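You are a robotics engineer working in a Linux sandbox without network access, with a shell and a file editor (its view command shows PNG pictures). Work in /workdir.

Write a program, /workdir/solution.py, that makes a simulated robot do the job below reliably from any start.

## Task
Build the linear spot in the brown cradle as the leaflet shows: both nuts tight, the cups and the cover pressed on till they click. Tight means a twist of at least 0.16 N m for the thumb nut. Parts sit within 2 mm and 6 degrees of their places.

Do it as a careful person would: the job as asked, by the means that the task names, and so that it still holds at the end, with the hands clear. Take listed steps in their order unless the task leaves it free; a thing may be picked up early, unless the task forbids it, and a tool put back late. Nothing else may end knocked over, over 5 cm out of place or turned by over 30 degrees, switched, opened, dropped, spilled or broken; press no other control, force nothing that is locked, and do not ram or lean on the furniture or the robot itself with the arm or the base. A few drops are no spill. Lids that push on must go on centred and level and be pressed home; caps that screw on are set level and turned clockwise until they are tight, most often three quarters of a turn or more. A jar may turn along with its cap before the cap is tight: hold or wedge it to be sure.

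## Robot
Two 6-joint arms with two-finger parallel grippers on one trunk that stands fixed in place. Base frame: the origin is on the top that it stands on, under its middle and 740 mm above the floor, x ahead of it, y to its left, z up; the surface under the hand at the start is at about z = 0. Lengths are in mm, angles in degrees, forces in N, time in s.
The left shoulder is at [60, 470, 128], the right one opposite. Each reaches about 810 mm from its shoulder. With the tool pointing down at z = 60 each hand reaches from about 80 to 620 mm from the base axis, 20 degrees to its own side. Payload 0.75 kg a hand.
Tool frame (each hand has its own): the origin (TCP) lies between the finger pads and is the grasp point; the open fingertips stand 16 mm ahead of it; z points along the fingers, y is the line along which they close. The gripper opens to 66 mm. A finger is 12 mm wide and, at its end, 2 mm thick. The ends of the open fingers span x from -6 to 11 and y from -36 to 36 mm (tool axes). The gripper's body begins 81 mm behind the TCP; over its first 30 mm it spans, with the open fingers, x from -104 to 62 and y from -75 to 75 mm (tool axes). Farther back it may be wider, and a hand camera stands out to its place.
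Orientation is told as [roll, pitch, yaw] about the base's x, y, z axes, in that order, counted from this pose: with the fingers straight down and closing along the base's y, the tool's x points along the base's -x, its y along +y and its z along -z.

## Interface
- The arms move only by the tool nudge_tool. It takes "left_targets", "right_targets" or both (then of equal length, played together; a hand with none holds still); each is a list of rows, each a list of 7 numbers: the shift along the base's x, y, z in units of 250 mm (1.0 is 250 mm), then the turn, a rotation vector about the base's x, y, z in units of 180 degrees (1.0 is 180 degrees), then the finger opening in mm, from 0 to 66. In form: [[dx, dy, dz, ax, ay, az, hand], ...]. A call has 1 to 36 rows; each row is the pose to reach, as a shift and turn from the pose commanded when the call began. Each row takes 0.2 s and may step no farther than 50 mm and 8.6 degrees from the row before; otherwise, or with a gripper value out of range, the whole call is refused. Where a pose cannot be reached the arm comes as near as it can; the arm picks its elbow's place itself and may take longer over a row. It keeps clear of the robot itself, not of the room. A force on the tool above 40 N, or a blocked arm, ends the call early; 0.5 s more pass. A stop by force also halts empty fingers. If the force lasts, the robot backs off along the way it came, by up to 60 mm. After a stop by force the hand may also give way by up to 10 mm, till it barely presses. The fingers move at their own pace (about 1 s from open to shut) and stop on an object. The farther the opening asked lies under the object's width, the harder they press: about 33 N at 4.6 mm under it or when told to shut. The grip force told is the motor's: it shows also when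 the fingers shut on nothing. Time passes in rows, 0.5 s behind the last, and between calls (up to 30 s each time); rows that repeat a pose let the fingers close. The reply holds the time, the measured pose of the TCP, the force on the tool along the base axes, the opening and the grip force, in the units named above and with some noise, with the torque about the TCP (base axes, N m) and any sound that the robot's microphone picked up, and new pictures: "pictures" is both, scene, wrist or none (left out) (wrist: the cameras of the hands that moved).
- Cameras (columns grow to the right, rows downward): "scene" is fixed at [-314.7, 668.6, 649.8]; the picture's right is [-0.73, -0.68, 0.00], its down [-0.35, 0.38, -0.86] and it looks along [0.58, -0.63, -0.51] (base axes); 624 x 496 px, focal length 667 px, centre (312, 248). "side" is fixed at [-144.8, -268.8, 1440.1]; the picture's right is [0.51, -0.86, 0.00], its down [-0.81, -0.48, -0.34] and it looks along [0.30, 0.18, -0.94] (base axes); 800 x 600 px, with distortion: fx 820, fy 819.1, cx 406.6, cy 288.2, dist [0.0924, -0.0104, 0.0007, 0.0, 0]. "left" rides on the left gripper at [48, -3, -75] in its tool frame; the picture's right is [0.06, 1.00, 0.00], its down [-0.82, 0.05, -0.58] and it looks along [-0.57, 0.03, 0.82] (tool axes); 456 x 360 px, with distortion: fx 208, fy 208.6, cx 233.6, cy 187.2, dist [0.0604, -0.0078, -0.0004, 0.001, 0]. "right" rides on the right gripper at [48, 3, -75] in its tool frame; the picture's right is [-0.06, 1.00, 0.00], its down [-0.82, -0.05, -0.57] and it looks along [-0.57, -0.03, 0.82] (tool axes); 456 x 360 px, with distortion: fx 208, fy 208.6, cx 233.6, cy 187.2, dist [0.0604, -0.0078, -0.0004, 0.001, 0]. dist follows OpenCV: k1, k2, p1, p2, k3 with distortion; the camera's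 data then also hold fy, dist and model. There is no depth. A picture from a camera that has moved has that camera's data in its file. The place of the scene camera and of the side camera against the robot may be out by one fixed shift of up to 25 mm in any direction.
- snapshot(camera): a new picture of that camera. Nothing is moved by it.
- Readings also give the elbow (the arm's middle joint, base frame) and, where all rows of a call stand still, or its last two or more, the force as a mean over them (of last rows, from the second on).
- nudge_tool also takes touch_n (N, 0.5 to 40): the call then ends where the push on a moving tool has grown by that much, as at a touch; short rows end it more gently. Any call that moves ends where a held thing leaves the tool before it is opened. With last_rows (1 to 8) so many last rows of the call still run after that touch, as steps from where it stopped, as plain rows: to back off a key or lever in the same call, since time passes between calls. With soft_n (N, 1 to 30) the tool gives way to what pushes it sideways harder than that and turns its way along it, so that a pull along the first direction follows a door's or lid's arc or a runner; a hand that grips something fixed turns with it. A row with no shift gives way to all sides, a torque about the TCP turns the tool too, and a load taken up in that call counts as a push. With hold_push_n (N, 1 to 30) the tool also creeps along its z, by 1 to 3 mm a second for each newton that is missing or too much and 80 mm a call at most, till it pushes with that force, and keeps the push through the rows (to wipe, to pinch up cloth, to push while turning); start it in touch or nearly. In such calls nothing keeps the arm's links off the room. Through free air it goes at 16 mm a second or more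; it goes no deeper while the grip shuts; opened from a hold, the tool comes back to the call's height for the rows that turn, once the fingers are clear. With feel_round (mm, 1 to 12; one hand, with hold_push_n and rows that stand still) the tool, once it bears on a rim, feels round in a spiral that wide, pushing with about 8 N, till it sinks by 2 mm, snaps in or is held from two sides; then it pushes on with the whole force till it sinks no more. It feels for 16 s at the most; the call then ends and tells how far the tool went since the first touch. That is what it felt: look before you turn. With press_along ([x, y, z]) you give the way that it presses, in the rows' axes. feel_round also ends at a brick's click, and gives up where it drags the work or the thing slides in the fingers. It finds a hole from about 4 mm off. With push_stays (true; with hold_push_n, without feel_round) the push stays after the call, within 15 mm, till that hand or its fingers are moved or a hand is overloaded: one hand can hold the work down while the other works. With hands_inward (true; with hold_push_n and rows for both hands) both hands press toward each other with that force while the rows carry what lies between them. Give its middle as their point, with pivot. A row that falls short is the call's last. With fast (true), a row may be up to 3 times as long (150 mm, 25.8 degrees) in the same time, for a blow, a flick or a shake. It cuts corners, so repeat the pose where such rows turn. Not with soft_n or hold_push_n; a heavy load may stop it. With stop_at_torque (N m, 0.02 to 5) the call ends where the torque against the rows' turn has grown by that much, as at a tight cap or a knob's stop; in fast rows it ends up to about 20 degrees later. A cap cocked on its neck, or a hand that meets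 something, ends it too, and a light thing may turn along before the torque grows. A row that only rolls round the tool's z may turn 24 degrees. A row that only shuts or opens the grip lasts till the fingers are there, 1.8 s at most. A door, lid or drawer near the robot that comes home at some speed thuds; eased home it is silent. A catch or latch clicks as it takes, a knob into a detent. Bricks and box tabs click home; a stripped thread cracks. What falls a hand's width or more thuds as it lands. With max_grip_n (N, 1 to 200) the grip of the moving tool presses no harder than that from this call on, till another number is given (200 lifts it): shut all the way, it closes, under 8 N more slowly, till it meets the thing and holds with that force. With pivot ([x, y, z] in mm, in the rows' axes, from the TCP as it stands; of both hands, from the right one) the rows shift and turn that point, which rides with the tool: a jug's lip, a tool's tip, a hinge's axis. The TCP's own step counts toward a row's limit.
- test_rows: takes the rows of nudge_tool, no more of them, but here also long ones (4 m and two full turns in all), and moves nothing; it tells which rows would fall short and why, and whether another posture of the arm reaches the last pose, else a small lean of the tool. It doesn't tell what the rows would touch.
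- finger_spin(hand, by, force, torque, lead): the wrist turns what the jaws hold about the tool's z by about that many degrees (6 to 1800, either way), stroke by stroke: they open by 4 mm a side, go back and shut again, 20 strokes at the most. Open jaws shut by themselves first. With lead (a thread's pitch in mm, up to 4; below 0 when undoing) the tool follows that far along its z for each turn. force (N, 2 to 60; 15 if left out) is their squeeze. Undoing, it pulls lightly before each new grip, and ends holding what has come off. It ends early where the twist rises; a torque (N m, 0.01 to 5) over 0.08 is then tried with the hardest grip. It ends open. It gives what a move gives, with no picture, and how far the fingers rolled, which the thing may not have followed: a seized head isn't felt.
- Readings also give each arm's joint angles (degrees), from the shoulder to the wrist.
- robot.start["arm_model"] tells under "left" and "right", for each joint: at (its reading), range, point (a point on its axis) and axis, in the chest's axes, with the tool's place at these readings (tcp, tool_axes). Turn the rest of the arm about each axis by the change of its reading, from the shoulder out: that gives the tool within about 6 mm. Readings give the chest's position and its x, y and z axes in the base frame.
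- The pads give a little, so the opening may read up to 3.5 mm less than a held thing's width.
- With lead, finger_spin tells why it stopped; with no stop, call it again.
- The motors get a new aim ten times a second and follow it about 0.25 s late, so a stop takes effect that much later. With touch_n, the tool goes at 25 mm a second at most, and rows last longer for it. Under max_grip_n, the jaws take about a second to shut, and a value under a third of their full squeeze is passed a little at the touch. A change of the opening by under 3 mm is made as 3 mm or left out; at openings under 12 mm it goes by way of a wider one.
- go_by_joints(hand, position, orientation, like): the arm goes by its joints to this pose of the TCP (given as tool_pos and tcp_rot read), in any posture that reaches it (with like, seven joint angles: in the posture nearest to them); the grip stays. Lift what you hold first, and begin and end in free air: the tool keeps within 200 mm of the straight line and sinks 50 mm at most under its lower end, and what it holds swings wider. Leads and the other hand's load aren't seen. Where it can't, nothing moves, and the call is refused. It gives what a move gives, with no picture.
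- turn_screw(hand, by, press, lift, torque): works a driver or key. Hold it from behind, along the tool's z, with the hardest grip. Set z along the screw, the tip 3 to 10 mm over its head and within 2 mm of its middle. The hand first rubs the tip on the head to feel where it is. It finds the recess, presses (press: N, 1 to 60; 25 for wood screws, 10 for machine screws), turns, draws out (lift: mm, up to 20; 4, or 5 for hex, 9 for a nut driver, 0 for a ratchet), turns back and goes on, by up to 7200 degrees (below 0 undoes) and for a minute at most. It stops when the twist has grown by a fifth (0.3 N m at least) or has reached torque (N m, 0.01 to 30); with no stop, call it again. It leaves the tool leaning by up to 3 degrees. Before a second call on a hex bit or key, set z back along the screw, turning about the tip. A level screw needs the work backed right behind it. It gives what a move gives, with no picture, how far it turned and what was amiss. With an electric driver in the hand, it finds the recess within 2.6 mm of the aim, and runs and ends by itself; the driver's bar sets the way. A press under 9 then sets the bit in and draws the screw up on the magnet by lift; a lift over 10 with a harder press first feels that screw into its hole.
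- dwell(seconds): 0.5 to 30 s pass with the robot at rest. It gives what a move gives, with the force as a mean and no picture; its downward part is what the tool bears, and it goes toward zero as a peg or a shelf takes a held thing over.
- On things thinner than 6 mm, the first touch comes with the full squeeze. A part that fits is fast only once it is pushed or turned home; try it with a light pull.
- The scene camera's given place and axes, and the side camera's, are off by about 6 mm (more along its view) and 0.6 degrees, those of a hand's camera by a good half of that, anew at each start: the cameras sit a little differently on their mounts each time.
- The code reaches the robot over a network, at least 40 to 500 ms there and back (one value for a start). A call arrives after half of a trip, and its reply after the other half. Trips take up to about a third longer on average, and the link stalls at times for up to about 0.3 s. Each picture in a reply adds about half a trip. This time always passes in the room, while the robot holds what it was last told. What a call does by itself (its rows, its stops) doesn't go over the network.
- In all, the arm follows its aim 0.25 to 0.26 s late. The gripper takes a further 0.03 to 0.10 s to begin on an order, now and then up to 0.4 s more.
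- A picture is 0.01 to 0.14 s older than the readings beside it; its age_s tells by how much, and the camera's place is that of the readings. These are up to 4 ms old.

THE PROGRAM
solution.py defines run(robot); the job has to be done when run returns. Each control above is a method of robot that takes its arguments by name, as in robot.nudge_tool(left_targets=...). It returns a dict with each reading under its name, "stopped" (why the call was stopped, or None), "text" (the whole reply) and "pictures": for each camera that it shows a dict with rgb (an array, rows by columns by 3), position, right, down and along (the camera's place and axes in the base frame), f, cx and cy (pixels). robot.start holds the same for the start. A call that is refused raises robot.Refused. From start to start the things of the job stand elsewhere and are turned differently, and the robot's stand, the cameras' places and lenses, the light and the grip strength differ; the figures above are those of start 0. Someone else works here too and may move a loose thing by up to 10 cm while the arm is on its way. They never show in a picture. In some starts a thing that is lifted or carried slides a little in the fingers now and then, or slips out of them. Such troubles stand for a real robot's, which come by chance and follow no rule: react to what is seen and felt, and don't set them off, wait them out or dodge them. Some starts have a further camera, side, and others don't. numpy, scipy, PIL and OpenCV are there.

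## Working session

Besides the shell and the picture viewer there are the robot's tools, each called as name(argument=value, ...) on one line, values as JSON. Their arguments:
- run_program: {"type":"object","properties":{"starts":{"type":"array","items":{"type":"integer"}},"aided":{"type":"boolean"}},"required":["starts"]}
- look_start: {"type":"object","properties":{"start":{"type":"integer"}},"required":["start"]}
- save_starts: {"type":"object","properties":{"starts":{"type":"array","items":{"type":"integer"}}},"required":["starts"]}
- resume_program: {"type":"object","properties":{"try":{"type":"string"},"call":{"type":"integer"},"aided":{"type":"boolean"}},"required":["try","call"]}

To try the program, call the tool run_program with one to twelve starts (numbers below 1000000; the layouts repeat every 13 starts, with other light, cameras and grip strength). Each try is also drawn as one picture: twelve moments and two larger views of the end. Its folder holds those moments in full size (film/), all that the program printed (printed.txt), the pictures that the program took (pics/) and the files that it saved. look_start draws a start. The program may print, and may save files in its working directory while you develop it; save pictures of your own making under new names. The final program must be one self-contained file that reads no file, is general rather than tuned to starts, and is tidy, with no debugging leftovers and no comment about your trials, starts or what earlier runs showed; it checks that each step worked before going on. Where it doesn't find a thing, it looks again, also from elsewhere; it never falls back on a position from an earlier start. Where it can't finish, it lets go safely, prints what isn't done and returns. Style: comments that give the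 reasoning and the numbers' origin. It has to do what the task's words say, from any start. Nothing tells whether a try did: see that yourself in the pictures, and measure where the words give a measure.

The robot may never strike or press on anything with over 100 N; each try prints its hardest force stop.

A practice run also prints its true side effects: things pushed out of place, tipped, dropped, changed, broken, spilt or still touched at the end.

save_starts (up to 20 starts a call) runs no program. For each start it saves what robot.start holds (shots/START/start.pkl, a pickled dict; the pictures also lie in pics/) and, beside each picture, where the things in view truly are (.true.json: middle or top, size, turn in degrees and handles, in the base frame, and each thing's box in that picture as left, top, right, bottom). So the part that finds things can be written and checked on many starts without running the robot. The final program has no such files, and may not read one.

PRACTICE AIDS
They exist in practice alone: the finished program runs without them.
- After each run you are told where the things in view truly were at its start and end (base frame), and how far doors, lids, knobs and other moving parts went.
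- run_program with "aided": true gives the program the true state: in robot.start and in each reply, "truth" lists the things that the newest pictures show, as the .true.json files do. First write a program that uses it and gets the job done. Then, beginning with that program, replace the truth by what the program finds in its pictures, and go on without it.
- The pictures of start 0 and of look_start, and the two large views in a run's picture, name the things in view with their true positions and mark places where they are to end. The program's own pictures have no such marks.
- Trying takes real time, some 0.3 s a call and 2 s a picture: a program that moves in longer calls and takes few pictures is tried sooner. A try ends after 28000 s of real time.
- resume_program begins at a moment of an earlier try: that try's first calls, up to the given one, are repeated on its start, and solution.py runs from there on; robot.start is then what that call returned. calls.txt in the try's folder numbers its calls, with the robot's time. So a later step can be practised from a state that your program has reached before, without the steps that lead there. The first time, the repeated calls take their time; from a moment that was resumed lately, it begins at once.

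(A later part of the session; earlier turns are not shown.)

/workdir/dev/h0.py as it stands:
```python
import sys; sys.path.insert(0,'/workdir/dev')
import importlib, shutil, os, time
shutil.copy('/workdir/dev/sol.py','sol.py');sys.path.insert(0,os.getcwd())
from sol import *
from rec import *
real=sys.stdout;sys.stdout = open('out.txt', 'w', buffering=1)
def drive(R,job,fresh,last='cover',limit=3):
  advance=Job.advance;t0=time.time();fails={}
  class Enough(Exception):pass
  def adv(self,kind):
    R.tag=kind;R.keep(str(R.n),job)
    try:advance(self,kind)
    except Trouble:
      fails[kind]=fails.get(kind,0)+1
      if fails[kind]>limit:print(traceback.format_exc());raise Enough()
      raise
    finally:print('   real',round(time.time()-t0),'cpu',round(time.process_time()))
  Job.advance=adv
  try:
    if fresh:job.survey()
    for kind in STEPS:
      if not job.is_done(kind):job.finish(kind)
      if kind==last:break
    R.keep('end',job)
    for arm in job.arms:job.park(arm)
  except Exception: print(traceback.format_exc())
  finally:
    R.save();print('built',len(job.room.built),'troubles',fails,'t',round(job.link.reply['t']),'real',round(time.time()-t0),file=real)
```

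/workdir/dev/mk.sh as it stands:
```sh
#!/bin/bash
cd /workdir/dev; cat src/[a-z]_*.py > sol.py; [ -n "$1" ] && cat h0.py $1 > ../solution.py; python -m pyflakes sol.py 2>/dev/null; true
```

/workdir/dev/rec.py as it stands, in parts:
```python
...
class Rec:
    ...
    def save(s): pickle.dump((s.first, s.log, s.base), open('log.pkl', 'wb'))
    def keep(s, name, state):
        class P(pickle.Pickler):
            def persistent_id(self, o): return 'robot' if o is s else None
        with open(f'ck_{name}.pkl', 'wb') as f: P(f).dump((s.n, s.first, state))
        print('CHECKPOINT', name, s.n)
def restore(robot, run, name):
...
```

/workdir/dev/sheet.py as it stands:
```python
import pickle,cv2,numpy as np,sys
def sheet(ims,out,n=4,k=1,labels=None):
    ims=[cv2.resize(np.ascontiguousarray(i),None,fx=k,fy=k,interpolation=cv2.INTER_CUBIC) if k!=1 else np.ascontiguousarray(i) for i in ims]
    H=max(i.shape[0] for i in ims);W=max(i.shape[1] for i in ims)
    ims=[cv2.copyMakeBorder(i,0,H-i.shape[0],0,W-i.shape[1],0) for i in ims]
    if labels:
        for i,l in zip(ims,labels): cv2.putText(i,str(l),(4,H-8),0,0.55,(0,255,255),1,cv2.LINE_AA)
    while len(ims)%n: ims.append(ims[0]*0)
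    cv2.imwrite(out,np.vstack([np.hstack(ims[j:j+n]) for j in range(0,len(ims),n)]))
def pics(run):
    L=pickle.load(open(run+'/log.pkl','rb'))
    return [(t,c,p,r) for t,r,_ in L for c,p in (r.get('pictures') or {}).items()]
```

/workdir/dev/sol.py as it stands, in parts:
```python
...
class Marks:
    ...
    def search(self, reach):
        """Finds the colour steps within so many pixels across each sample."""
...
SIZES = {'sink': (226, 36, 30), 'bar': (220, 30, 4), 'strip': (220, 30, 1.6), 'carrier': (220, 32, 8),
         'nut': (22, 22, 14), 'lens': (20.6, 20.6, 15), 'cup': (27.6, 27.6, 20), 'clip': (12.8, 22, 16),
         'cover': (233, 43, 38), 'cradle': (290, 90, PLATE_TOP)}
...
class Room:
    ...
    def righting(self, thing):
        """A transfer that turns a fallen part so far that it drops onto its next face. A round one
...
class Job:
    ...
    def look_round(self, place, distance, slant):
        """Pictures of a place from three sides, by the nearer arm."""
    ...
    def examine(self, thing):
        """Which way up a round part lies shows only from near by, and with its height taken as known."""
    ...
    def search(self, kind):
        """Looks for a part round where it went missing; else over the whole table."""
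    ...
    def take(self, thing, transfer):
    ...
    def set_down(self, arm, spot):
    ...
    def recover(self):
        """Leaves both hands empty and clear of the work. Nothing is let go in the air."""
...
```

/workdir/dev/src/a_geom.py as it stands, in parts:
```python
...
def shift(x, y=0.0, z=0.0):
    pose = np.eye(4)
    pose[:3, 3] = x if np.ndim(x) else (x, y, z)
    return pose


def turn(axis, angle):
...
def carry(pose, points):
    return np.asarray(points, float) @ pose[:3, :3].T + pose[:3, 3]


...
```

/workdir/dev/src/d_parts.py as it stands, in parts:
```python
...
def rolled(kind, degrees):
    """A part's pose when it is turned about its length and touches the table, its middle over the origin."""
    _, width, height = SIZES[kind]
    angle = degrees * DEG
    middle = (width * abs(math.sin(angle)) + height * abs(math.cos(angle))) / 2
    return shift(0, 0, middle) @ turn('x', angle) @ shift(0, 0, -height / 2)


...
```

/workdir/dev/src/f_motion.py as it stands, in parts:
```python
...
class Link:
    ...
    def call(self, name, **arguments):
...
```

```bash
cd /workdir/dev; sed -n 341,700p src/i_job.py
```

```text
            if not self.line_up(arm, gate, lookers):
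                return False
            # The cover's last gate is too near its seat to be told from it.
            passed = below + 3 if height > step.seat + 5 else math.inf
            if all(self.lower_part(arm, gate, below, 4.0, sway) > passed for sway in (SWAY, 2 * SWAY)):
                return False
        if below > step.let_go:
            self.lower_part(arm, goal, step.let_go, 2.0 if arm.held.kind == 'clip' else 4.0)
        x, y, z = (arm.tool @ arm.hold - goal)[:3, 3]
        return math.hypot(x, y) < 4 and z < max(10, step.let_go - step.seat + 4)

    def insert(self, arm, goal):
        """Gives the arms whose cameras see the part at its place."""
        top = STEPS[arm.held.kind].gates[0]
        above = levelled(goal, top + HOVER + 12)
        self.travel(arm, above @ inverse(arm.hold))
        lookers = [arm]
        for attempt in range(3):
            self.in_hand(arm, spread(1, 1.5))
            slid = np.linalg.norm(arm.hold[:3, 3] - self.first_hold[:3, 3]) > 1.3
            if len(lookers) == 1 and (is_long(arm.held.kind) or slid or attempt):
                lookers = self.watch(arm, goal, top + HOVER)
            if self.thread(arm, goal, lookers):
                return lookers
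            arm.rise(above[2, 3] - (arm.tool @ arm.hold)[2, 3])
        raise Trouble('the %s does not go on' % arm.held.kind)

    def release(self, arm):
        thing = arm.held
        thing.pose, arm.held, arm.load = arm.tool @ arm.hold, None, 0.0
        arm.relax()
        arm.grip(span(thing.kind, arm.hold) + 7)
        if abs(arm.tool[2, 1]) > 0.5:
            # The hand leans sideways, with one finger under the part.
            arm.go(arm.tool @ shift(0, 0, -25), step=5)
        arm.rise()

    def set_down(self, arm, spot):
        thing = arm.held
        self.travel(arm, shift(0, 0, 15) @ spot @ inverse(arm.hold))
        self.in_hand(arm, spread(1, 1.5))
        arm.go(shift(0, 0, 4) @ spot @ inverse(arm.hold), step=5)
        self.lower_part(arm, spot, spot[2, 3] - 1.5, 2.0, 0.0)
        self.release(arm)
        thing.pose = shift(np.r_[thing.pose[:2, 3] - spot[:2, 3], 0]) @ spot
        if spot[2, 2] < 0.99:
            self.lose(thing)            # it was let go leaning, and has dropped onto a face

    # ---- Making fast ----
    def regrip(self, arm, seat, roll):
        """Takes a nut anew, with the wrist rolled back and the fingertips 6 mm over the nut's seat."""
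        arm.grip(SIZES['nut'][1] + 9)
        if arm.lost:
            arm.rise()
        tool = hand_pose(carry(seat, (0, 0, 6 + TIP[2])), 0.0)
        tool = tool @ turn('z', roll - arm.angles_for(tool)[5])
        arm.roll(roll, 22 * DEG)
        x, y, z = (arm.tool - tool)[:3, 3]
        if abs(z) > 3.0:
            arm.go(shift(0, 0, max(4.0, z - 15)) @ tool, step=8)
        if abs(z) > 3.0 or math.hypot(x, y) > 2.0:
            arm.settle(tool, np.zeros(3), 1.0, 5 * DEG)
            arm.lower(tool, np.zeros(3))
            arm.relax()
        note('   regrip', self.link.robot.n, arm.tool[:3, 3] - tool[:3, 3])
        if abs(arm.grip(0) - SIZES['nut'][1]) > 3:
            raise Trouble('the nut is not between the fingers')

    def tighten(self, arm, seat):
        """Turns on in steps of 3 degrees, and gives the highest torque. The pads slip at a reading of
        0.25 to 0.35 N m and would then walk off the nut, so it is taken anew instead."""
        best = 0.0
        for roll in np.array([0, -30, 20, -50]) * DEG:
            self.regrip(arm, seat, roll)
            torques = []
            while len(torques) < 8 and max(torques, default=0) < 0.3:
                torques.append(arm.roll(roll + 3 * DEG * (len(torques) + 1), 1.5 * DEG))
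            note('   torques', torques)
            arm.relax()
            best = max(best, *torques)
            if not TIGHT < best < 0.28:
                break
        return best

    def screw_down(self, arm, seat):
        """About six turns of 1 mm, in strokes of 240 degrees."""
        for _ in range(18):
            try:
                arm.roll(120 * DEG, 7.5 * DEG, stop_at_torque=0.1)
                note('   stroke', self.link.reply[arm.side + '_wrist_torque'][2], arm.tool[:3, 3] - seat[:3, 3])
            except Trouble:
                if self.tighten(arm, seat) > TIGHT:
                    arm.grip(SIZES['nut'][1] + 9)
                    return arm.rise()
            else:
                arm.relax()
                self.regrip(arm, seat, -120 * DEG)
        raise Trouble('the nut does not get tight')

    def upright_over(self, top, headings):
        """A leaning hand would bear on one side only: the arm and pose that stand best on a place."""
        options = [(arm.strain(shift(0, 0, APPROACH) @ tool, 2) + tilt, arm, tool)
                   for arm in self.arms for heading in headings for tilt in (3, 7, 11, 15)
                   for tool in [hand_pose(top, heading, tilt * DEG) @ shift(-TIP)]]
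        return min(options, key=lambda option: option[0])[1:]

    def press(self, thing):
        """Both fingertips press till it snaps: on the cover beside its middle hole, and in a cup
        as a wedge, which centres itself 6 mm deep where fingertips on the rim would tip it."""
        goal = self.place_of(thing)
        if thing.kind == 'cup':
            top, opening, depths, turns = (0, 0, 21), 11, (3, 10), np.arange(0, 360, 15)
        else:
            top, opening, depths, turns = (16, 0, 39.2), 28, (-2.5, 3), np.array([0, 180])
        arm, tool = self.upright_over(carry(goal, top), yaw_of(goal) + turns * DEG)
        self.park(arm.other)
        self.travel(arm, shift(0, 0, APPROACH) @ tool, 66)
        picture, camera = self.steadied(arm.look(), goal[:3, 3])
        seen = Fit([(picture, camera)], thing.shape, thing.pose, spread((1, 1, 0.2), 0.2),
                   cover=gather(self.room.things(thing))).pose
        note('  now at', gap_of(seen, thing.pose))
        tool = picture.pose @ inverse(camera) @ shift(np.r_[seen[:2, 3] - goal[:2, 3], 0]) @ tool
        arm.go(shift(0, 0, 7) @ tool, opening, step=6)
        arm.settle(tool, TIP, 0.5, 5 * DEG)
        snaps = self.link.snaps
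        with contextlib.suppress(Trouble):
            depth = -arm.lower(tool, TIP, -9, 3.0)
            note('  touch', arm.side, depth, gap_of(arm.tool, tool), arm.width, math.degrees(math.acos(-tool[2, 2])))
            if depths[0] < depth < depths[1]:
                arm.push(TIP)
        # Also after a stop the wedge is drawn together, or it would take the cup along.
        arm.grip(opening - 4)
        arm.rise()
        if self.link.snaps == snaps:
            self.check_seat(thing, [arm], 1.5)
            raise Trouble('the %s did not click' % thing.kind)
        return arm

    def inspections(self, thing, goal, lookers):
        """Pictures of a place, first from where the hands are, then from the side by each arm."""
        for looker in lookers:
            looker.grip(66)
        yield [looker.look() for looker in lookers]
        across, middle = self.cradle[:3, 1], carry(goal, (0, 0, SIZES[thing.kind][2] / 2))
        for arm in (lookers[-1], lookers[-1].other):
            self.park(arm.other)
            tool = self.room.viewpoint(arm, middle, (UP + across, UP - across), 170 if is_long(thing.kind) else 135)
            if tool is not None:
                self.travel(arm, tool, 66)
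                yield [arm.look()]

    def check_seat(self, thing, lookers, proud=0.0):
        """Finds a part at its place, or up to so many mm over it. Heights are judged poorly from
        above, so only after the views from the side does it count as loose again."""
        goal, fits = self.place_of(thing), []
        tilts, slides = ((0, -2, 2, -5, 5), (0, -4, 4)) if is_long(thing.kind) else ((0,), (0,))
        guesses = [goal @ shift(x, 0, z) @ turn('y', tilt * DEG) for z in (0, 4, 8) for tilt in tilts for x in slides]
        ends = [(end * SIZES[thing.kind][0] / 2, 0, 0) for end in (-1, 0, 1)]
        thing.pose = goal
        for pictures in self.inspections(thing, goal, lookers):
            views = [self.steadied(picture, goal[:3, 3]) for picture in pictures]
            fit = best_fit(views, thing.shape, guesses, spread(1.5, 1.5), gather(self.room.things(thing)))
            off = carry(inverse(goal) @ fit.pose, ends)
            note('  seat', thing.kind, self.link.robot.n, gap_of(fit.pose, goal), round(fit.score, 2), round(fit.count))
            if fit.score > 0.5 and np.hypot(*off[1, :2]) < 3.0 and off[:, 2].max() < 3.0 + proud:
                thing.pose = levelled(fit.pose, goal[2, 3] + min(proud, 1.5))
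                return pictures
            fits.append(fit)
        fit = max(fits, key=lambda fit: fit.score)
        thing.pose = fit.pose
        self.room.set_on.remove(thing)
        self.room.loose.append(thing)
        if fit.score < 0.6:
            self.lose(thing)
        raise Trouble('the %s is not seated' % thing.kind)

    def accept(self, thing, lookers):
        pictures = self.check_seat(thing, lookers)
        self.room.set_on.remove(thing)
        self.room.built.append(thing)
        self.follow_stack(pictures, thing.pose[:3, 3])
        note('  sink at', gap_of(self.room.built[0].pose, self.cradle)[[0, 1, 5]])

    # ---- The order of work ----
    def places(self, kind):
        step, base = STEPS[kind], self.cradle
        for thing in self.room.built:
            if thing.kind == 'sink' or (thing.kind == 'carrier' and kind in ('lens', 'cup')):
                base = thing.pose
        return [levelled(base, step.seat) @ lying(x, 0, math.pi * (x < 0)) for x in step.places]

    def place_of(self, thing):
        return min(self.places(thing.kind), key=lambda place: math.dist(place[:2, 3], thing.pose[:2, 3]))

    def goals(self, kind):
        """The places that are still free for a kind of part."""
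        taken = [thing.pose[:2, 3] for thing in self.room.built + self.room.set_on if thing.kind == kind]
        return [goal for goal in self.places(kind) if all(math.dist(goal[:2, 3], place) > 12 for place in taken)]

    def is_done(self, kind):
        return sum(thing.kind == kind for thing in self.room.built) == len(STEPS[kind].places)

    def choose(self, kind):
        """Pairs the loose parts with the free places so that few need a second hand. A part that
        lies on the assembly goes first."""
        things, goals = [thing for thing in self.room.loose if thing.kind == kind], self.goals(kind)
        for thing in things:
            if thing.has_fallen:
                transfer = self.room.righting(thing)
                if transfer is None:
                    self.lose(thing)
                    raise Trouble('neither arm can set the %s upright' % kind)
                return thing, transfer, False
        things = [thing for thing in things if thing.pose[2, 3] > 20] or things
        rise = STEPS[kind].gates[0] - STEPS[kind].seat + HOVER + 12
        table = self.room.transfers(things, goals, rise)
        costs = np.array([[min(transfer.cost, 40) if transfer else 50 for transfer in row] for row in table])
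        row, column = min(zip(*linear_sum_assignment(costs)), key=lambda pair: costs[pair])
        # At a cost of 10 the arm is stretched out or leans far; two easy transfers are safer.
        detour = self.room.detour(things[row], goals[column], rise) if costs[row, column] > 10 else None
        if detour and detour.cost + 6 < costs[row, column]:
            return things[row], detour, False
        if table[row][column] is None:
            self.lose(things[row])
            raise Trouble('neither arm can bring the %s to its place' % kind)
        return things[row], table[row][column], True

    def bring(self, kind):
        """Sets one part on its place, or brings it within the other arm's reach."""
        if not any(thing.kind == kind for thing in self.room.loose):
            self.search(kind)
        thing, transfer, direct = self.choose(kind)
        arm = transfer.arm
        note(kind.upper(), self.link.robot.n, round(self.link.reply['t']), arm.side, direct, round(transfer.cost, 1), thing.pose[:3, 3], transfer.goal[:3, 3], 'tilt', round(math.degrees(math.acos(-transfer.grasp[2, 2]))), transfer.gap)
        self.room.failed.append(transfer.source @ transfer.grasp)
        self.take(thing, transfer)
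        self.room.failed.pop()
        if not direct:
            return self.set_down(arm, transfer.goal)
        lookers = self.insert(arm, transfer.goal)
        self.room.loose.remove(thing)
        self.room.set_on.append(thing)
        if kind == 'nut':
            thing.pose, arm.held, arm.load = transfer.goal, None, 0.0
            self.screw_down(arm, transfer.goal)
        else:
            self.release(arm)
        if kind in PRESSED:
            self.follow_stack(self.check_seat(thing, lookers, 1.5), thing.pose[:3, 3])
        else:
            self.accept(thing, lookers)

    def fasten(self, thing):
        """Presses a part home, or takes up one whose fitting was broken off."""
        goal = self.place_of(thing)
        arm = min(self.arms, key=lambda arm: math.dist(arm.shoulder, goal[:3, 3]))
        if thing.kind in PRESSED:
            arm = self.press(thing)
        elif thing.kind == 'nut':
            self.check_seat(thing, [arm], 7.0)
            self.park(arm.other)
            self.travel(arm, hand_pose(carry(goal, (0, 0, 40 + TIP[2])), arm.polar(goal)[0]), 66)
            self.regrip(arm, goal, -120 * DEG)
            self.screw_down(arm, goal)
        self.accept(thing, [arm])

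    def advance(self, kind):
        """All cups are set on before the first is pressed: a jolt could throw a bare lens out of its cell."""
        if self.goals(kind):
            self.bring(kind)
        else:
            self.fasten(self.room.set_on[0])

    def put_back(self, arm):
        """A part that is still held goes to where it lay, or to a free place if that was on the assembly."""
        arm.rise()
        self.set_down(arm, self.source if self.source[2, 3] < 20 else self.room.free_spots(arm.held)[0])

    def put_down(self, arm):
        """However it lies in the fingers, lowers it till it meets the table at the nearest free place."""
        spot = self.room.free_spots(arm.held, arm.tool[:3, 3])[0]
        tool = shift(spot[:3, 3] - (arm.tool @ arm.hold)[:3, 3]) @ arm.tool
        self.travel(arm, shift(0, 0, 20) @ tool)
        self.bring_down(arm)

    @staticmethod
    def bring_down(arm):
        arm.lower(shift(0, 0, -(arm.tool @ arm.hold)[2, 3]) @ arm.tool, TIP, -3, 3.0, 0.0)
        arm.relax()

    def recover(self):
        """Leaves both hands empty and clear of the work. Nothing is let go in the air."""
        for arm in self.arms:
            for rid_of in (self.put_back, self.put_down, self.bring_down):
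                if arm.held is not None and arm.holds():
                    with contextlib.suppress(Trouble):
                        rid_of(arm)
                        break
            if arm.held is not None:
                arm.held.pose = arm.tool @ arm.hold
                self.lose(arm.held)
                arm.held, arm.load = None, 0.0
            if arm.tool[2, 3] < 110:
                with contextlib.suppress(Trouble):
                    arm.grip(arm.width + 8)
                    arm.rise()

    def build(self):
        self.survey()
        for kind in STEPS:
            self.finish(kind)

    def finish(self, kind):
        """Each part may need a second hand, a press and a second try, and a few more turns are spare."""
        reason = None
        for _ in range(4 * len(STEPS[kind].places) + 6):
            try:
                self.advance(kind)
            except Trouble as trouble:
                note('TROUBLE', self.link.robot.n, trouble)
                reason = trouble
                self.recover()
            if self.is_done(kind):
                return
        raise Trouble('the %s could not be fitted (%s)' % (kind, reason))


def run(robot):
    job = Job(robot)
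    try:
        job.build()
        print('The spot is built.')
    except Trouble as trouble:
        missing = [kind for kind in STEPS if not job.is_done(kind)]
        print('Stopped: %s. Not done: %s.' % (trouble, ', '.join(missing)))
    for arm in job.arms:
        with contextlib.suppress(Trouble):
            job.park(arm)
```

```bash
cd /workdir/dev; cat rec.py; cat dv.py | head -80; cat t37.py; ls ../runs/046_start53 ../runs/046_start59; grep -h "^TROUBLE\|^STOP" ../runs/046_start53/out.txt ../runs/046_start59/out.txt
```

```text
import pickle, time as _time, glob, numpy as np, traceback, io
np.set_printoptions(suppress=True, precision=2, linewidth=170, legacy="1.25")
class Rec:
    """Wraps the robot: logs every call, saves checkpoints."""
    def __init__(s, robot, base=0):
        s._r = robot; s.start = robot.start; s.Refused = robot.Refused; s.log = []; s.tag = ''; s.base = base; s.first = dict(robot.start)
    def __getattr__(s, name):
        if name.startswith('_'): raise AttributeError(name)
        f = getattr(s._r, name)
        def call(**kw):
            t = _time.time()
            try: rep = f(**kw)
            except s.Refused as e:
                print('REFUSED', s.n, name, e); raise
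            s.log.append((s.tag, name, kw, dict(rep), _time.time() - t))
            if rep.get('stopped'): print('STOP', s.n, s.tag, rep['stopped'])
            odd = {k: v for k, v in rep.items() if k not in s.first and k not in ('stopped', 'pictures', 'text', 'truth') and 'allow a turn' not in k and 'mean force' not in k}
            if odd: print('  #', s.n, odd)
            return rep
        return call
    @property
    def n(s): return s.base + len(s.log)
    def save(s): pickle.dump((s.first, s.log, s.base), open('log.pkl', 'wb'))
    def keep(s, name, state):
        class P(pickle.Pickler):
            def persistent_id(self, o): return 'robot' if o is s else None
        with open(f'ck_{name}.pkl', 'wb') as f: P(f).dump((s.n, s.first, state))
        print('CHECKPOINT', name, s.n)
def restore(robot, run, name):
    R = Rec(robot)
    class U(pickle.Unpickler):
        def persistent_load(self, p): return R
    R.base, R.first, state = U(open(sorted(glob.glob(f'/workdir/runs/{run}*'))[0] + f'/ck_{name}.pkl', 'rb')).load()
    if hasattr(state,"room") and not hasattr(state.room,"failed"): state.room.failed=[]
    if hasattr(state,"room") and not hasattr(state.room,"set_on"): state.room.set_on=[]
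    return R, state
import sys,os,pickle,glob
HERE=os.path.dirname(os.path.abspath(__file__))
PIXEL_MIDDLE=0.5
os.system(HERE+'/mk.sh')
from sol import *
import rec
from sheet import sheet,pics
import lib0
def draw(pic,seen,shape,k=3,crop=None,cover=None,gamma=1,im=None):
    if im is None: im=cv2.resize((255*(pic.rgb[:,:,::-1]/255)**gamma).astype(np.uint8),None,fx=k,fy=k,interpolation=cv2.INTER_CUBIC)
    m=Marks(pic,seen,shape,cover)
    if len(m.points):
        m.search(3);gap,tr=m.match(seen,.7)
        for p,g,t in zip(m.pixels,gap,tr):
            cv2.circle(im,tuple(np.round(((p+.5)*k-.5)*8).astype(int)),9,(0,255,0) if (abs(g)<.9 and t>.03) else (255,0,255),-1,cv2.LINE_AA,3)
    if crop and len(m.points):
        lo=np.maximum(((m.pixels.min(0)-crop)*k).astype(int),0);hi=((m.pixels.max(0)+crop)*k).astype(int)
        im=im[lo[1]:hi[1],lo[0]:hi[0]]
    return im
def shapefit(make,par,free,obs,its=4,reach=(4,2.5,1.5,1.5),doubt=spread(30,10),tie=None,verbose=True):
    """obs: list of [pic, seen]; fits params 'free' and a pose per picture."""
    par=dict(par)
    for rc in reach:
        sh=make(**par);n=len(free);H=np.eye(n)*1e-2;g=np.zeros(n);tot=0;ss=0
        alt=[make(**{**par,k:par[k]+1e-4}) for k in free]
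        for o in obs:
            pic=o[0];d=o[2] if len(o)>2 else doubt
            f=Fit([(pic,np.eye(4))],sh,o[1],d,(rc,));seen=f.pose
            if len(o)<=2:o[1]=seen
            m=Marks(pic,seen,sh)
            if len(m.points)<10: continue
            m.search(rc+1);gap,tr=m.match(seen,max(.6,rc*.5));A=m.slopes(seen);w=tr*m.weights/.25
            eye=inverse(seen)[:3,3];B=np.zeros((len(gap),n));P0=sh.facing(eye)[0]
            for j,s2 in enumerate(alt):
                P1=s2.facing(eye)[0]
                if P1.shape==P0.shape:B[:,j]=(np.clip((P1-P0)[m.index]/1e-4,-5,5)*A[:,:3]).sum(1)
            AW=A.T*w;pr=np.linalg.inv(d);S=np.linalg.inv(AW@A+pr);C=AW@B
            ga=AW@gap-(pr@to_twist(inverse(o[1])@seen))
            H+=(B.T*w)@B-C.T@S@C;g+=(B.T*w)@gap-C.T@S@ga;tot+=w.sum();ss+=w@gap**2
        dx=np.linalg.solve(H,g)
        for k,d in zip(free,dx):par[k]+=d
    sd=np.sqrt(np.diag(np.linalg.inv(H)))
    if verbose:print('rms %.3f'%np.sqrt(ss/tot),' '.join('%s=%.2f(%.2f)'%(k,par[k],s) for k,s in zip(free,sd)))
    return par
def ortho(pic,seen,x0,x1,y0,y1,z,k):
    gx,gy=np.meshgrid(x0+(np.arange(int((x1-x0)*k))+.5)/k,y1-(np.arange(int((y1-y0)*k))+.5)/k)
    L=carry(seen,np.dstack([gx,gy,gx*0+z]));px=pic.project(L)
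    return pic.sample(px),pic.shows(px),L
def grid(im,x0,y1,k,step=10):
    im=np.ascontiguousarray(im)
    for x in np.arange(np.ceil(x0/step)*step,x0+im.shape[1]/k,step):
        u=int((x-x0)*k);cv2.line(im,(u,0),(u,8),(0,255,255));cv2.putText(im,'%g'%x,(u-8,20),0,.35,(0,255,255))
    for y in np.arange(np.floor(y1/step)*step,y1-im.shape[0]/k,-step):
        v=int((y1-y)*k);cv2.line(im,(0,v),(8,v),(0,255,255));cv2.putText(im,'%g'%y,(10,v+4),0,.35,(0,255,255))
    return im
np.set_printoptions(suppress=True,linewidth=170,precision=2)
class Fake:
    def __init__(s,start):s.start=start
def loadrun(run):
    start,L,*base=pickle.load(open(sorted(glob.glob(f'/workdir/runs/{run}*'))[0]+'/log.pkl','rb'))
    L=[('','',{},{},0)]*(base[0] if base else 0)+L
    A=[Arm(Link(Fake(start)),h) for h in('left','right')];A[0].other,A[1].other=A[::-1]
    return start,L,A
def handpics(L,arms,tags=None):
    V=[]
    for i,(t,n,kw,r,dt) in enumerate(L):
        if tags is None or t in tags or t.split(' ')[0] in tags:
            for a in arms:
                if a.side in (r.get('pictures') or {}) and a.side+'_joint angles' in r:p=HandPicture(a,r);p.tag=t;p.call=i+1;V.append(p)
    return V
def bgr(p,g=1):return (255*(p.rgb[...,::-1]/255)**g).astype(np.uint8)
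class Dummy:
    start={};Refused=Exception
def ck(run,name):return rec.restore(Dummy(),run,name)[1]
import json
NAMES={'heat sink':'sink','copper bar':'bar','led strip':'strip','lens carrier':'carrier','spring clip':'clip','cell lens':'lens','thumb nut':'nut','glare cup':'cup'}
def topose(t):
    k=NAMES.get(t['name'],'cover');P=lying(*t['centre'][:2],t['yaw']*DEG,t['foot_top_z'][0]);return k,P
def truth(s):
    T={}
from dv import *
job,V,L=runpics('046_start59','469')
nut=[p for p in V if 470<=p.call<=490]
import re
txt=open('/workdir/runs/046_start59/out.txt').read().split('CHECKPOINT 469')[1]
xy=np.array(re.search(r'NUT.*?\[(.*?)\]',txt).group(1).split(),float);print(xy,[p.call for p in nut])
ims=[]
for p in nut[:6]:
    P=shift(xy[0],xy[1],0);d=np.linalg.norm(p.pose[:3,3]-xy);r=int(4000/d)
    im=cv2.resize(zoom(p,P,SHAPES['nut'],r,6,(0,0,7),marks=False),(440,330));cv2.putText(im,'%d %.0f'%(p.call,d),(3,14),0,.5,(0,255,255));ims.append(im)
cv2.imwrite('v/a.png',np.vstack([np.hstack(ims[:3]),np.hstack(ims[3:6])]))
../runs/046_start53:
__pycache__
calls.txt
ck_116.pkl
ck_138.pkl
ck_157.pkl
ck_98.pkl
film
film.png
log.pkl
out.txt
pics
printed.txt
sol.py
solution.py

../runs/046_start59:
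__pycache__
calls.txt
ck_148.pkl
ck_197.pkl
ck_216.pkl
ck_265.pkl
ck_312.pkl
ck_446.pkl
ck_469.pkl
ck_612.pkl
ck_737.pkl
ck_98.pkl
film
film.png
log.pkl
out.txt
pics
printed.txt
sol.py
solution.py
STOP 113 sink stopped in row 6 (left hand): the held thing left the tool; the commanded pose is now the measured one
TROUBLE 113 stopped in row 6 (left hand): the held thing left the tool; the commanded pose is now the measured one
TROUBLE 136 the fingers did not close on the sink
TROUBLE 155 the fingers did not close on the sink
STOP 213 strip stopped in row 5 (left hand): the held thing left the tool; the commanded pose is now the measured one
TROUBLE 213 stopped in row 5 (left hand): the held thing left the tool; the commanded pose is now the measured one
STOP 418 nut stopped in row 14 (right hand): the torque grew by the amount asked; the commanded pose is now the measured one
STOP 466 nut stopped in row 5 (left hand): the held thing left the tool; the commanded pose is now the measured one
TROUBLE 466 stopped in row 5 (left hand): the held thing left the tool; the commanded pose is now the measured one
TROUBLE 610 the nut does not get tight
TROUBLE 735 the nut does not get tight
```

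```bash
cd /workdir/dev; sed -n 80,140p dv.py; cat > y2.py <<'E'
def run(robot):
  R,job=restore(robot,'046_start53','116');job.link.reply=robot.start
  drive(R,job,False,'sink')
E
./mk.sh y2.py
```

```text
    T={}
    for f in glob.glob(f'/workdir/shots/{s%13}/pics/*.true.json'):
        for t in json.load(open(f))['things']:T[(t['name'],*t['centre'])]=t
    return list(T.values())
def survey(s,cals=None):
    start,L,arms=loadrun(f'010_start{s}');E,C=(cals or pickle.load(open(HERE+'/cal12.pkl','rb')))[s]
    for a,e in zip(arms,E):a.errors=e.copy()
    V=handpics(L,arms)
    for a in arms:a.table_colour=np.median([np.median(p.rgb[p.clear],0) for p in V if p.arm is a and p.tag=='survey'],0)
    return arms,C,V
def runpics(run,name):
    st=ck(run,name);job=st[0] if isinstance(st,tuple) else st;start,L,_=loadrun(run);return job,handpics(L,job.arms),L
def zoom(p,P,shape,r=70,k=5,at=(0,0,0),cover=None,g=.7,marks=True):
    seen=inverse(p.pose)@P;c=p.project(carry(seen,at));im=draw(p,seen,shape,k,cover=cover,gamma=g) if marks else cv2.resize(bgr(p,g),None,fx=k,fy=k,interpolation=cv2.INTER_CUBIC)
    return cv2.getRectSubPix(im,(2*r*k,int(1.5*r*k)),tuple(map(float,(c+.5)*k)))
```

resume_program(try="046_start53", call=116)

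```text
start 53: the program ran to its end; ended at 561 s after 117 calls; force stops 0; side effects: none; picture: runs/052_start53/film.png
truly, at the start (base frame, mm): heat sink middle [288.0, 321.0, 27.0], turned -94.0 degrees; copper bar middle [361.0, 331.0, 16.0], turned -90.0 degrees; led strip middle [425.0, 351.0, 15.0], turned -84.0 degrees; lens carrier middle [607.0, 379.0, 4.0], turned -32.0 degrees; spring clip middle [425.0, -201.0, 8.0], turned -13.0 degrees; spring clip middle [320.0, -368.0, 8.0], turned 84.0 degrees; cell lens middle [233.0, 182.0, 8.0], turned 94.0 degrees; cell lens middle [146.0, 149.0, 8.0], turned -138.0 degrees; cell lens middle [283.0, -288.0, 8.0], turned 68.0 degrees; cell lens middle [214.0, -199.0, 8.0], turned -176.0 degrees; thumb nut middle [434.0, 199.0, 7.0], turned 26.0 degrees; thumb nut middle [526.0, 261.0, 7.0], turned -23.0 degrees; glare cup middle [180.0, -369.0, 10.0], turned -158.0 degrees; glare cup middle [284.0, -12.0, 10.0], turned 89.0 degrees; glare cup middle [272.0, -171.0, 10.0], turned -103.0 degrees; glare cup middle [521.0, -147.0, 10.0], turned -116.0 degrees
truly, at the end (base frame, mm): heat sink middle [380.0, 40.0, 37.0], turned -90.0 degrees; copper bar middle [361.0, 331.0, 16.0], turned -90.0 degrees; led strip middle [425.0, 351.0, 15.0], turned -84.0 degrees; lens carrier middle [607.0, 379.0, 4.0], turned -32.0 degrees; spring clip middle [425.0, -201.0, 8.0], turned -13.0 degrees; spring clip middle [320.0, -368.0, 8.0], turned 84.0 degrees; cell lens middle [54.0, 214.0, 8.0], turned -42.0 degrees; cell lens middle [507.0, -7.0, 8.0], turned -1.0 degrees; cell lens middle [150.0, 150.0, 8.0], turned -140.0 degrees; cell lens middle [283.0, -288.0, 8.0], turned 68.0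 degrees; cell lens middle [214.0, -199.0, 8.0], turned -176.0 degrees; thumb nut middle [434.0, 199.0, 7.0], turned 26.0 degrees; thumb nut middle [526.0, 261.0, 7.0], turned -23.0 degrees; glare cup middle [180.0, -369.0, 10.0], turned -158.0 degrees; glare cup middle [284.0, -12.0, 10.0], turned 89.0 degrees; glare cup middle [272.0, -171.0, 10.0], turned -103.0 degrees
built 1 troubles {'sink': 1} t 561 real 202
```

```bash
cd /workdir; cat runs/052_start53/out.txt | cut -c1-220
```

```text
CHECKPOINT 116 116
  found 122 [(0.92, array([295.93, 291.09,  18.03]), array([-1.  ,  0.05,  0.01]))] near [330.01 231.74   0.  ]
SINK 122 281 left False 0.0 [295.93 291.09  18.03] [107.95  60.     9.54] tilt 90 9.0
  refit sink [ 0.48 -0.28  0.43 -0.12  0.16 -0.21] 0.99 100
  refit sink [ 0.25 -0.15 -0.06 -0.11 -0.    0.02] 0.96 98
  at grasp [-0.38  0.39 -0.31  0.48  0.29  0.01]
  in hand [ 0.08 -0.26  0.04 -0.12  0.06  0.09] 0.93 87 29.6
  in hand [-0.05 -1.29  0.47  0.23  0.41  0.96] 0.92 88 29.6
STOP 140 sink stopped in row 10 (left hand): the held thing left the tool; the commanded pose is now the measured one
  # 140 {'stopped in row 10 (left hand)': 'the held thing left the tool; the commanded pose is now the measured one'}
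   real 45 cpu 13
TROUBLE 140 stopped in row 10 (left hand): the held thing left the tool; the commanded pose is now the measured one
CHECKPOINT 143 143
  found 149 [(0.89, array([222.91, 190.16,  17.35]), array([-1.  ,  0.01,  0.02]))] near [218.68 146.97   0.  ]
SINK 149 349 left False 0.0 [222.91 190.16  17.35] [107.95  60.     9.54] tilt 90 9.0
  refit sink [ 0.26 -0.36 -0.05 -0.08  0.09 -0.08] 0.96 102
  refit sink [ 0.43 -0.14  0.29  0.   -0.04  0.17] 0.96 98
  at grasp [ 0.04  0.17 -0.15  0.58  0.81 -0.07]
  in hand [ 0.2  -0.13  0.16 -0.07  0.11 -0.07] 0.96 88 29.6
  in hand [ 0.08 -1.35  0.43  0.41  0.4   1.01] 0.91 88 29.6
  in hand [ 0.97 -0.64 -0.13  1.16 -0.35  0.27] 0.92 91 29.6
  lowered to 8.038546756197688 173 [ 0.04 -0.75 -0.76 -0.13 -0.08 -0.09] [-0.6, 0.8, -2.4]
   real 100 cpu 25
CHECKPOINT 177 177
  found 183 [(0.9, array([115.54,  62.18,  -0.2 ]), array([-0.02, -0.  ,  1.  ]))] near [107.71  59.96   0.  ]
SINK 183 432 left True 0.0 [115.54  62.18  -0.2 ] [374.6   37.47  10.  ] tilt 5 9.0
  refit sink [ 1.16 -0.65 -0.32  0.25  0.12  0.04] 0.96 114
  refit sink [0.49 0.12 0.14 0.05 0.01 0.  ] 0.92 112
  at grasp [0.86 0.25 1.61 0.25 0.86 0.07]
  in hand [ 0.36 -0.12  0.59 -0.82  0.54 -0.1 ] 0.97 102 35.5
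  in hand [ 0.39 -0.06  0.   -0.04 -0.05  0.  ] 0.93 100 35.5
  in hand [-1.03  0.11 -0.12 -0.05 -0.25  0.07] 0.92 103 35.5
    aligned ['cradle'] [-0.45 -0.15 -0.12 -0.01 -0.01 -0.  ] 0.96 70
    aligned ['cradle'] [-0.14 -0.15  0.27  0.    0.03  0.01] 0.96 53
  measured [-1.25  0.72 -0.16  1.51 -0.3   0.03] 0.89 off [-0.78  0.98  4.5   1.48 -0.31 -0.06]
  settled 207 [-0.68  0.19 -0.02]
    aligned ['cradle'] [-0.33 -0.19  0.02 -0.04 -0.01  0.  ] 1.0 72
    aligned ['cradle'] [ 0.12 -0.1   0.26 -0.01  0.02  0.01] 0.96 53
  measured [-0.05 -0.18 -0.03  0.1   0.02  0.  ] 0.91 off [ 0.91  1.11  5.16  1.65 -0.71 -0.  ]
  settled 210 [-0.03 -0.11 -0.21]
  lowered to 13.0 215 [-0.16 -0.26 -6.1   0.95  0.13  0.04] [1.8, -2.0, -3.5]
  lowered to 8.5 224 [ 0.64  0.44  0.08  1.06  0.01 -0.05] [4.4, -5.0, 2.3]
    aligned ['cradle'] [-0.21 -0.11  0.09  0.03  0.   -0.03] 0.97 66
    aligned ['cradle'] [-0.09 -0.13  0.26  0.01  0.03  0.01] 0.98 92
  seat sink 231 [ 0.04 -0.74  0.28 -1.13 -0.03 -0.02] 0.92 294
    aligned ['cradle'] [-0.21 -0.11  0.1   0.02  0.   -0.03] 0.97 67
    aligned ['cradle'] [-0.09 -0.13  0.28  0.01  0.02  0.01] 0.99 92
    aligned ['sink'] [-0.53 -0.04 -0.02  0.   -0.01  0.01] 0.9 292
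  sink at [ 0.   -0.21 -0.01]
   real 197 cpu 36
CHECKPOINT end 231
```

View /workdir/runs/052_start53/film.png

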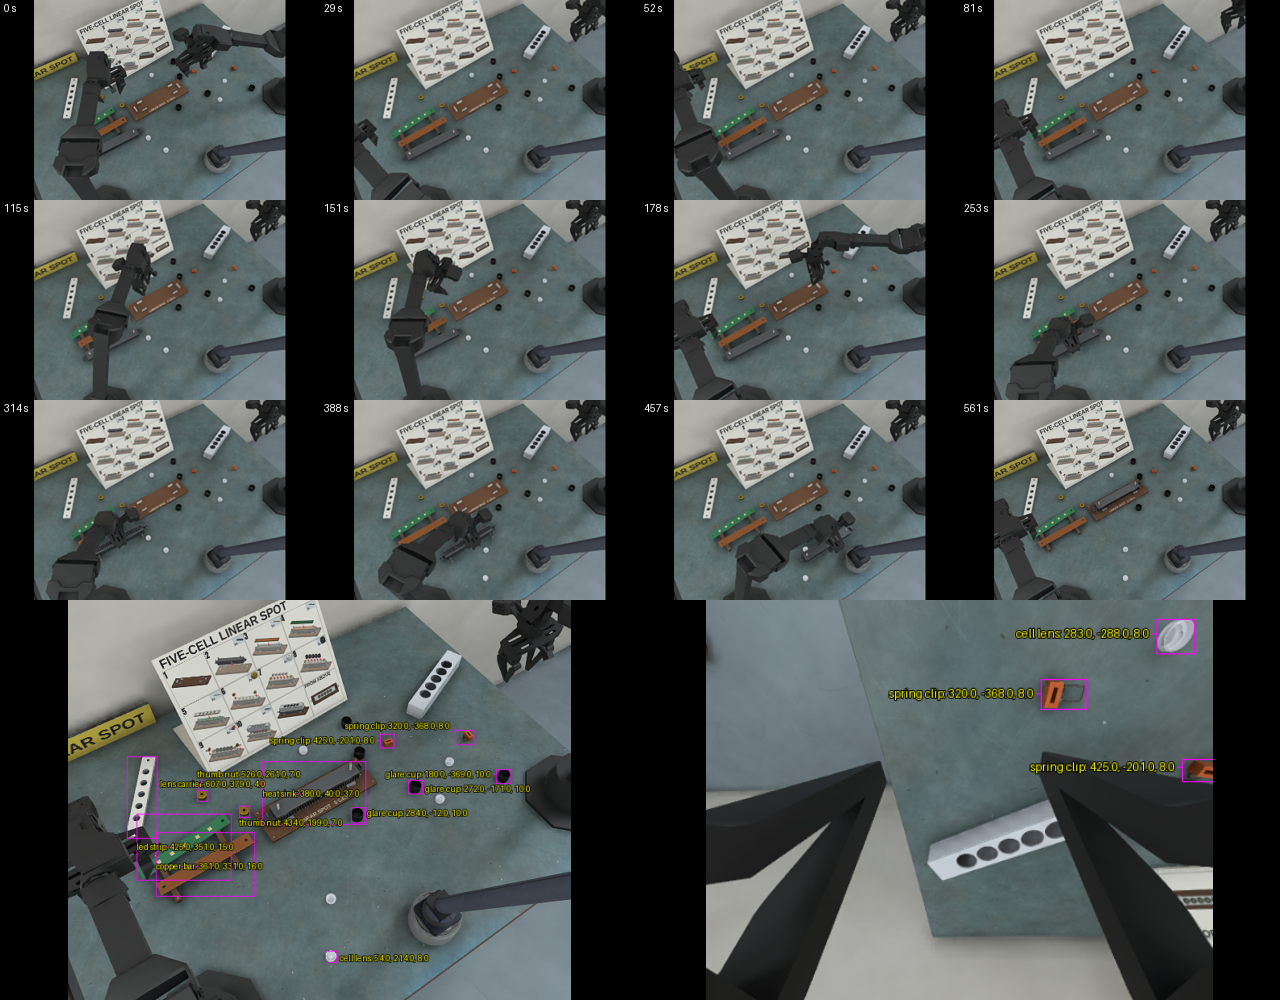

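```bash
cd /workdir/dev
sed -i 's/^cv2.imwrite.*/ims+=[ims[0]*0]*(6-len(ims));cv2.imwrite("v\/a.png",np.vstack([np.hstack(ims[:3]),np.hstack(ims[3:6])]))/' t37.py; python t37.py; cat t38.py
```

```text
[207.21 -68.5   -1.13] [472, 474, 476, 479, 482]
from dv import *
import time
job,V,L=runpics('046_start53','116')
P=[p for p in V if 117<=p.call<=122];place=job.last_seen['sink'];t0=time.process_time()
top=TopView(job.without_leaflet(P),place[:2]-190,place[:2]+190)
found=top.parts('sink',1,job.room.solids(),True);print([(t.score,t.pose) for t in found],time.process_time()-t0)
t=found[0];job.room.loose.append(t);tr=job.room.righting(t);print(tr,time.process_time()-t0)
cv2.imwrite('v/a.png',np.hstack([cv2.resize(draw(p,inverse(p.pose)@t.pose,t.shape,2),None,fx=.7,fy=.7) for p in P]))
job,V,L=runpics('046_start59','469')
P=[p for p in V if 470<=p.call<=476];place=job.last_seen['nut'];t0=time.process_time()
top=TopView(job.without_leaflet(P),place[:2]-190,place[:2]+190)
found=top.parts('nut',1,job.room.solids(),True);print([(t.score,t.pose) for t in found],time.process_time()-t0)
for lo,hi in((470,476),(479,482)):
  P=[p for p in V if lo<=p.call<=hi]
  print([round(likeliest(P,'nut',[shift(207,-68.5)@l],spread((2,2,.4),(1,1,10)),job.room.solids()).score,2) for l in lies_of('nut')])
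t=found[0];job.room.loose.append(t);t.pose=shift(207,-68.5)@rolled('nut',180);tr=job.room.righting(t);print(tr,time.process_time()-t0)
```

View /workdir/dev/v/a.png

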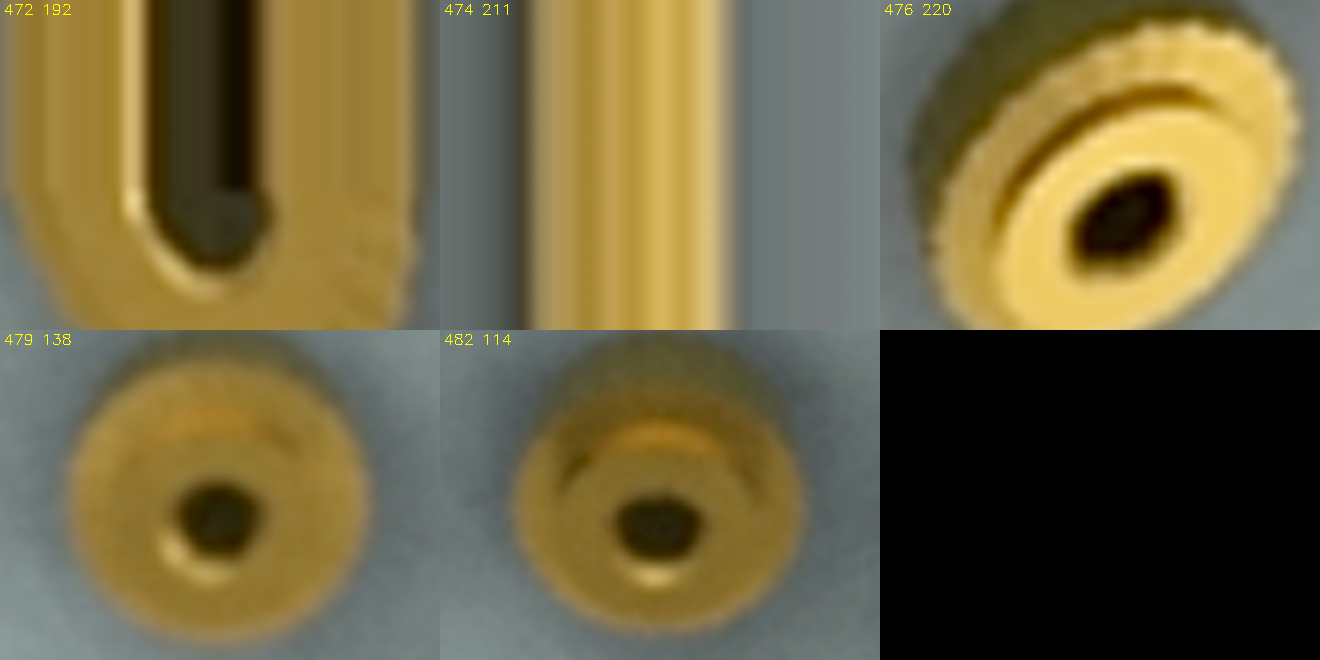

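```bash
cd /workdir/runs; for r in 040* 044* 046*; do echo $r $(grep -h "^STOP.*held thing" $r/out.txt | awk '{print $3}'); done; cat ../dev/t34.py
```

```text
040_start27
040_start28
040_start29
040_start30
040_start31
040_start32
040_start33
040_start34
040_start35
040_start36
040_start37
040_start38 bar
044_start39
044_start40 nut
044_start41
044_start42
044_start43 bar
044_start44
044_start45 bar
044_start46
044_start47 sink
044_start48
044_start49
044_start51
046_start52
046_start53 sink
046_start54 strip strip strip
046_start55 lens
046_start57
046_start58
046_start59 strip nut
046_start60
046_start62
046_start63 carrier nut
046_start64
046_start74
from dv import *
import re
for f in sorted(glob.glob('/workdir/runs/04[046]_start*/out.txt')):
    lines=open(f).read().split('\n');run=f.split('/')[-2];L=None
    for i,l in enumerate(lines):
        m=re.match(r'STOP (\d+) (\w+) stopped in row (\d+) \((\w+) hand\): the held',l)
        if not m:continue
        n,kind,row,side=int(m[1]),m[2],int(m[3]),m[4]
        head=[x for x in lines[:i] if re.match(r'[A-Z]+ \d+ \d+ (left|right)',x)];nxt=[x for x in lines[i:] if re.match(r'[A-Z]+ \d+ \d+ (left|right)',x)]
        if L is None:start,L,A=loadrun(run)
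        rows=np.array(L[n-1][2][side+'_targets'])[:,:3]*250
        g=lambda x:np.array(x.split('[')[1].split(']')[0].split(),float)
        print(run[:3],run[9:],'lift',len(head),kind,'row',row,'of',len(rows),'rows',' '.join('%.0f/%.0f'%(np.hypot(*r[:2]),r[2]) for r in rows[:row]),'| landed',(g(nxt[0])-g(head[-1])).round() if nxt else None,'F',L[n-2][3][side+'_gripper_force'])
```

```bash
cd /workdir/dev; cat > y2.py <<'E'
def run(robot):
  R,job=restore(robot,'046_start59','98');job.link.reply=robot.start
  full={'nut':'thumb nut','lens':'cell lens','cup':'glare cup'}
  def truth(kind,near):
    r=R.snapshot(camera='scene');job.link.call('nudge_tool',left_targets=[[0]*6+[job.arms[0].opening]],pictures='none')
    T=[t for t in r.get('truth',[]) if t['name']==full[kind]]
    print('TRUTH',sorted(((t['centre'],t['size'],t.get('foot_top_z')) for t in T),key=lambda a:math.dist(a[0][:2],near[:2]))[:1])
  def gallery(thing,tag):
    place=carry(thing.pose,(0,0,SIZES[thing.kind][2]/2));n=R.n
    for slant in(1.0,1.6):job.look_round(place,125,slant)
    print('GALLERY',thing.kind,tag,n,R.n,place)
    R.keep(thing.kind+tag,job)
  def flip(thing):
    tr=job.room.righting(thing);print('RIGHTING',R.n,tr.arm.side,round(tr.cost,1),tr.source[:3,3],tr.goal[:3,3],round(math.degrees(math.acos(-(tr.source@tr.grasp)[2,2]))))
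    job.take(thing,tr);job.set_down(tr.arm,tr.goal);job.search(thing.kind)
    new=job.room.loose[-1];truth(thing.kind,new.pose[:3,3]);return new
  try:
    for kind in('nut','lens','cup'):
      try:
        thing=min((t for t in job.room.loose if t.kind==kind),key=lambda t:abs(math.dist(t.pose[:2,3],(60,470*np.sign(t.pose[1,3])))-330))
        job.examine(thing);gallery(thing,'up')
        thing.pose=shift(*thing.pose[:2,3])@rolled(kind,180)
        thing=flip(thing);gallery(thing,'side')
        if abs(thing.pose[2,2])<.5:
          h=SIZES[kind][2]/2;c=carry(thing.pose,(0,0,h));thing.pose=shift(c)@turn('z',math.pi)@shift(-c)@thing.pose
          thing=flip(thing);gallery(thing,'down')
      except Trouble as t:
        print('TROUBLE',R.n,t);job.recover()
  except Exception: print(traceback.format_exc())
  finally:R.save()
E
./mk.sh y2.py
```

```text
(no output)
```

resume_program(try="046_start59", call=98, aided=true)

```text
start 59: the program ran to its end; ended at 424 s after 75 calls; force stops 0; side effects: none; picture: runs/053_start59/film.png
truly, at the start (base frame, mm): heat sink middle [243.0, 317.0, 27.0], turned 79.0 degrees; copper bar middle [335.0, 349.0, 16.0], turned -90.0 degrees; led strip middle [450.0, 363.0, 11.0], turned -76.0 degrees; lens carrier middle [544.0, 417.0, 4.0], turned 92.0 degrees; spring clip middle [211.0, -202.0, 8.0], turned 43.0 degrees; spring clip middle [286.0, -214.0, 8.0], turned -64.0 degrees; cell lens middle [456.0, 213.0, 8.0], turned 145.0 degrees; cell lens middle [279.0, 101.0, 8.0], turned 160.0 degrees; cell lens middle [214.0, -19.0, 8.0], turned 175.0 degrees; cell lens middle [303.0, -377.0, 8.0], turned 169.0 degrees; cell lens middle [141.0, -334.0, 8.0], turned -73.0 degrees; thumb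 nut middle [293.0, -74.0, 7.0], turned 117.0 degrees; thumb nut middle [225.0, -64.0, 7.0], turned -23.0 degrees; glare cup middle [141.0, 25.0, 10.0], turned 139.0 degrees; glare cup middle [500.0, -96.0, 10.0], turned 17.0 degrees; glare cup middle [512.0, 48.0, 10.0], turned -90.0 degrees
truly, at the end (base frame, mm): heat sink middle [243.0, 317.0, 27.0], turned 79.0 degrees; copper bar middle [335.0, 349.0, 16.0], turned -90.0 degrees; led strip middle [450.0, 363.0, 11.0], turned -76.0 degrees; lens carrier middle [544.0, 417.0, 4.0], turned 92.0 degrees; spring clip middle [211.0, -202.0, 8.0], turned 43.0 degrees; spring clip middle [286.0, -214.0, 8.0], turned -64.0 degrees; cell lens middle [456.0, 213.0, 8.0], turned 145.0 degrees; cell lens middle [279.0, 101.0, 8.0], turned 160.0 degrees; cell lens middle [214.0, -19.0, 8.0], turned 175.0 degrees; cell lens middle [141.0, -334.0, 8.0], turned -73.0 degrees; thumb nut middle [293.0, -74.0, 7.0], turned 117.0 degrees; thumb nut middle [220.0, -117.0, 12.0], turned -15.0 degrees; glare cup middle [141.0, 25.0, 10.0], turned 139.0 degrees; glare cup middle [500.0, -96.0, 10.0], turned 17.0 degrees; glare cup middle [512.0, 48.0, 10.0], turned -90.0 degrees; glare cup middle [285.0, -130.0, 10.0], turned -41.0 degrees
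```

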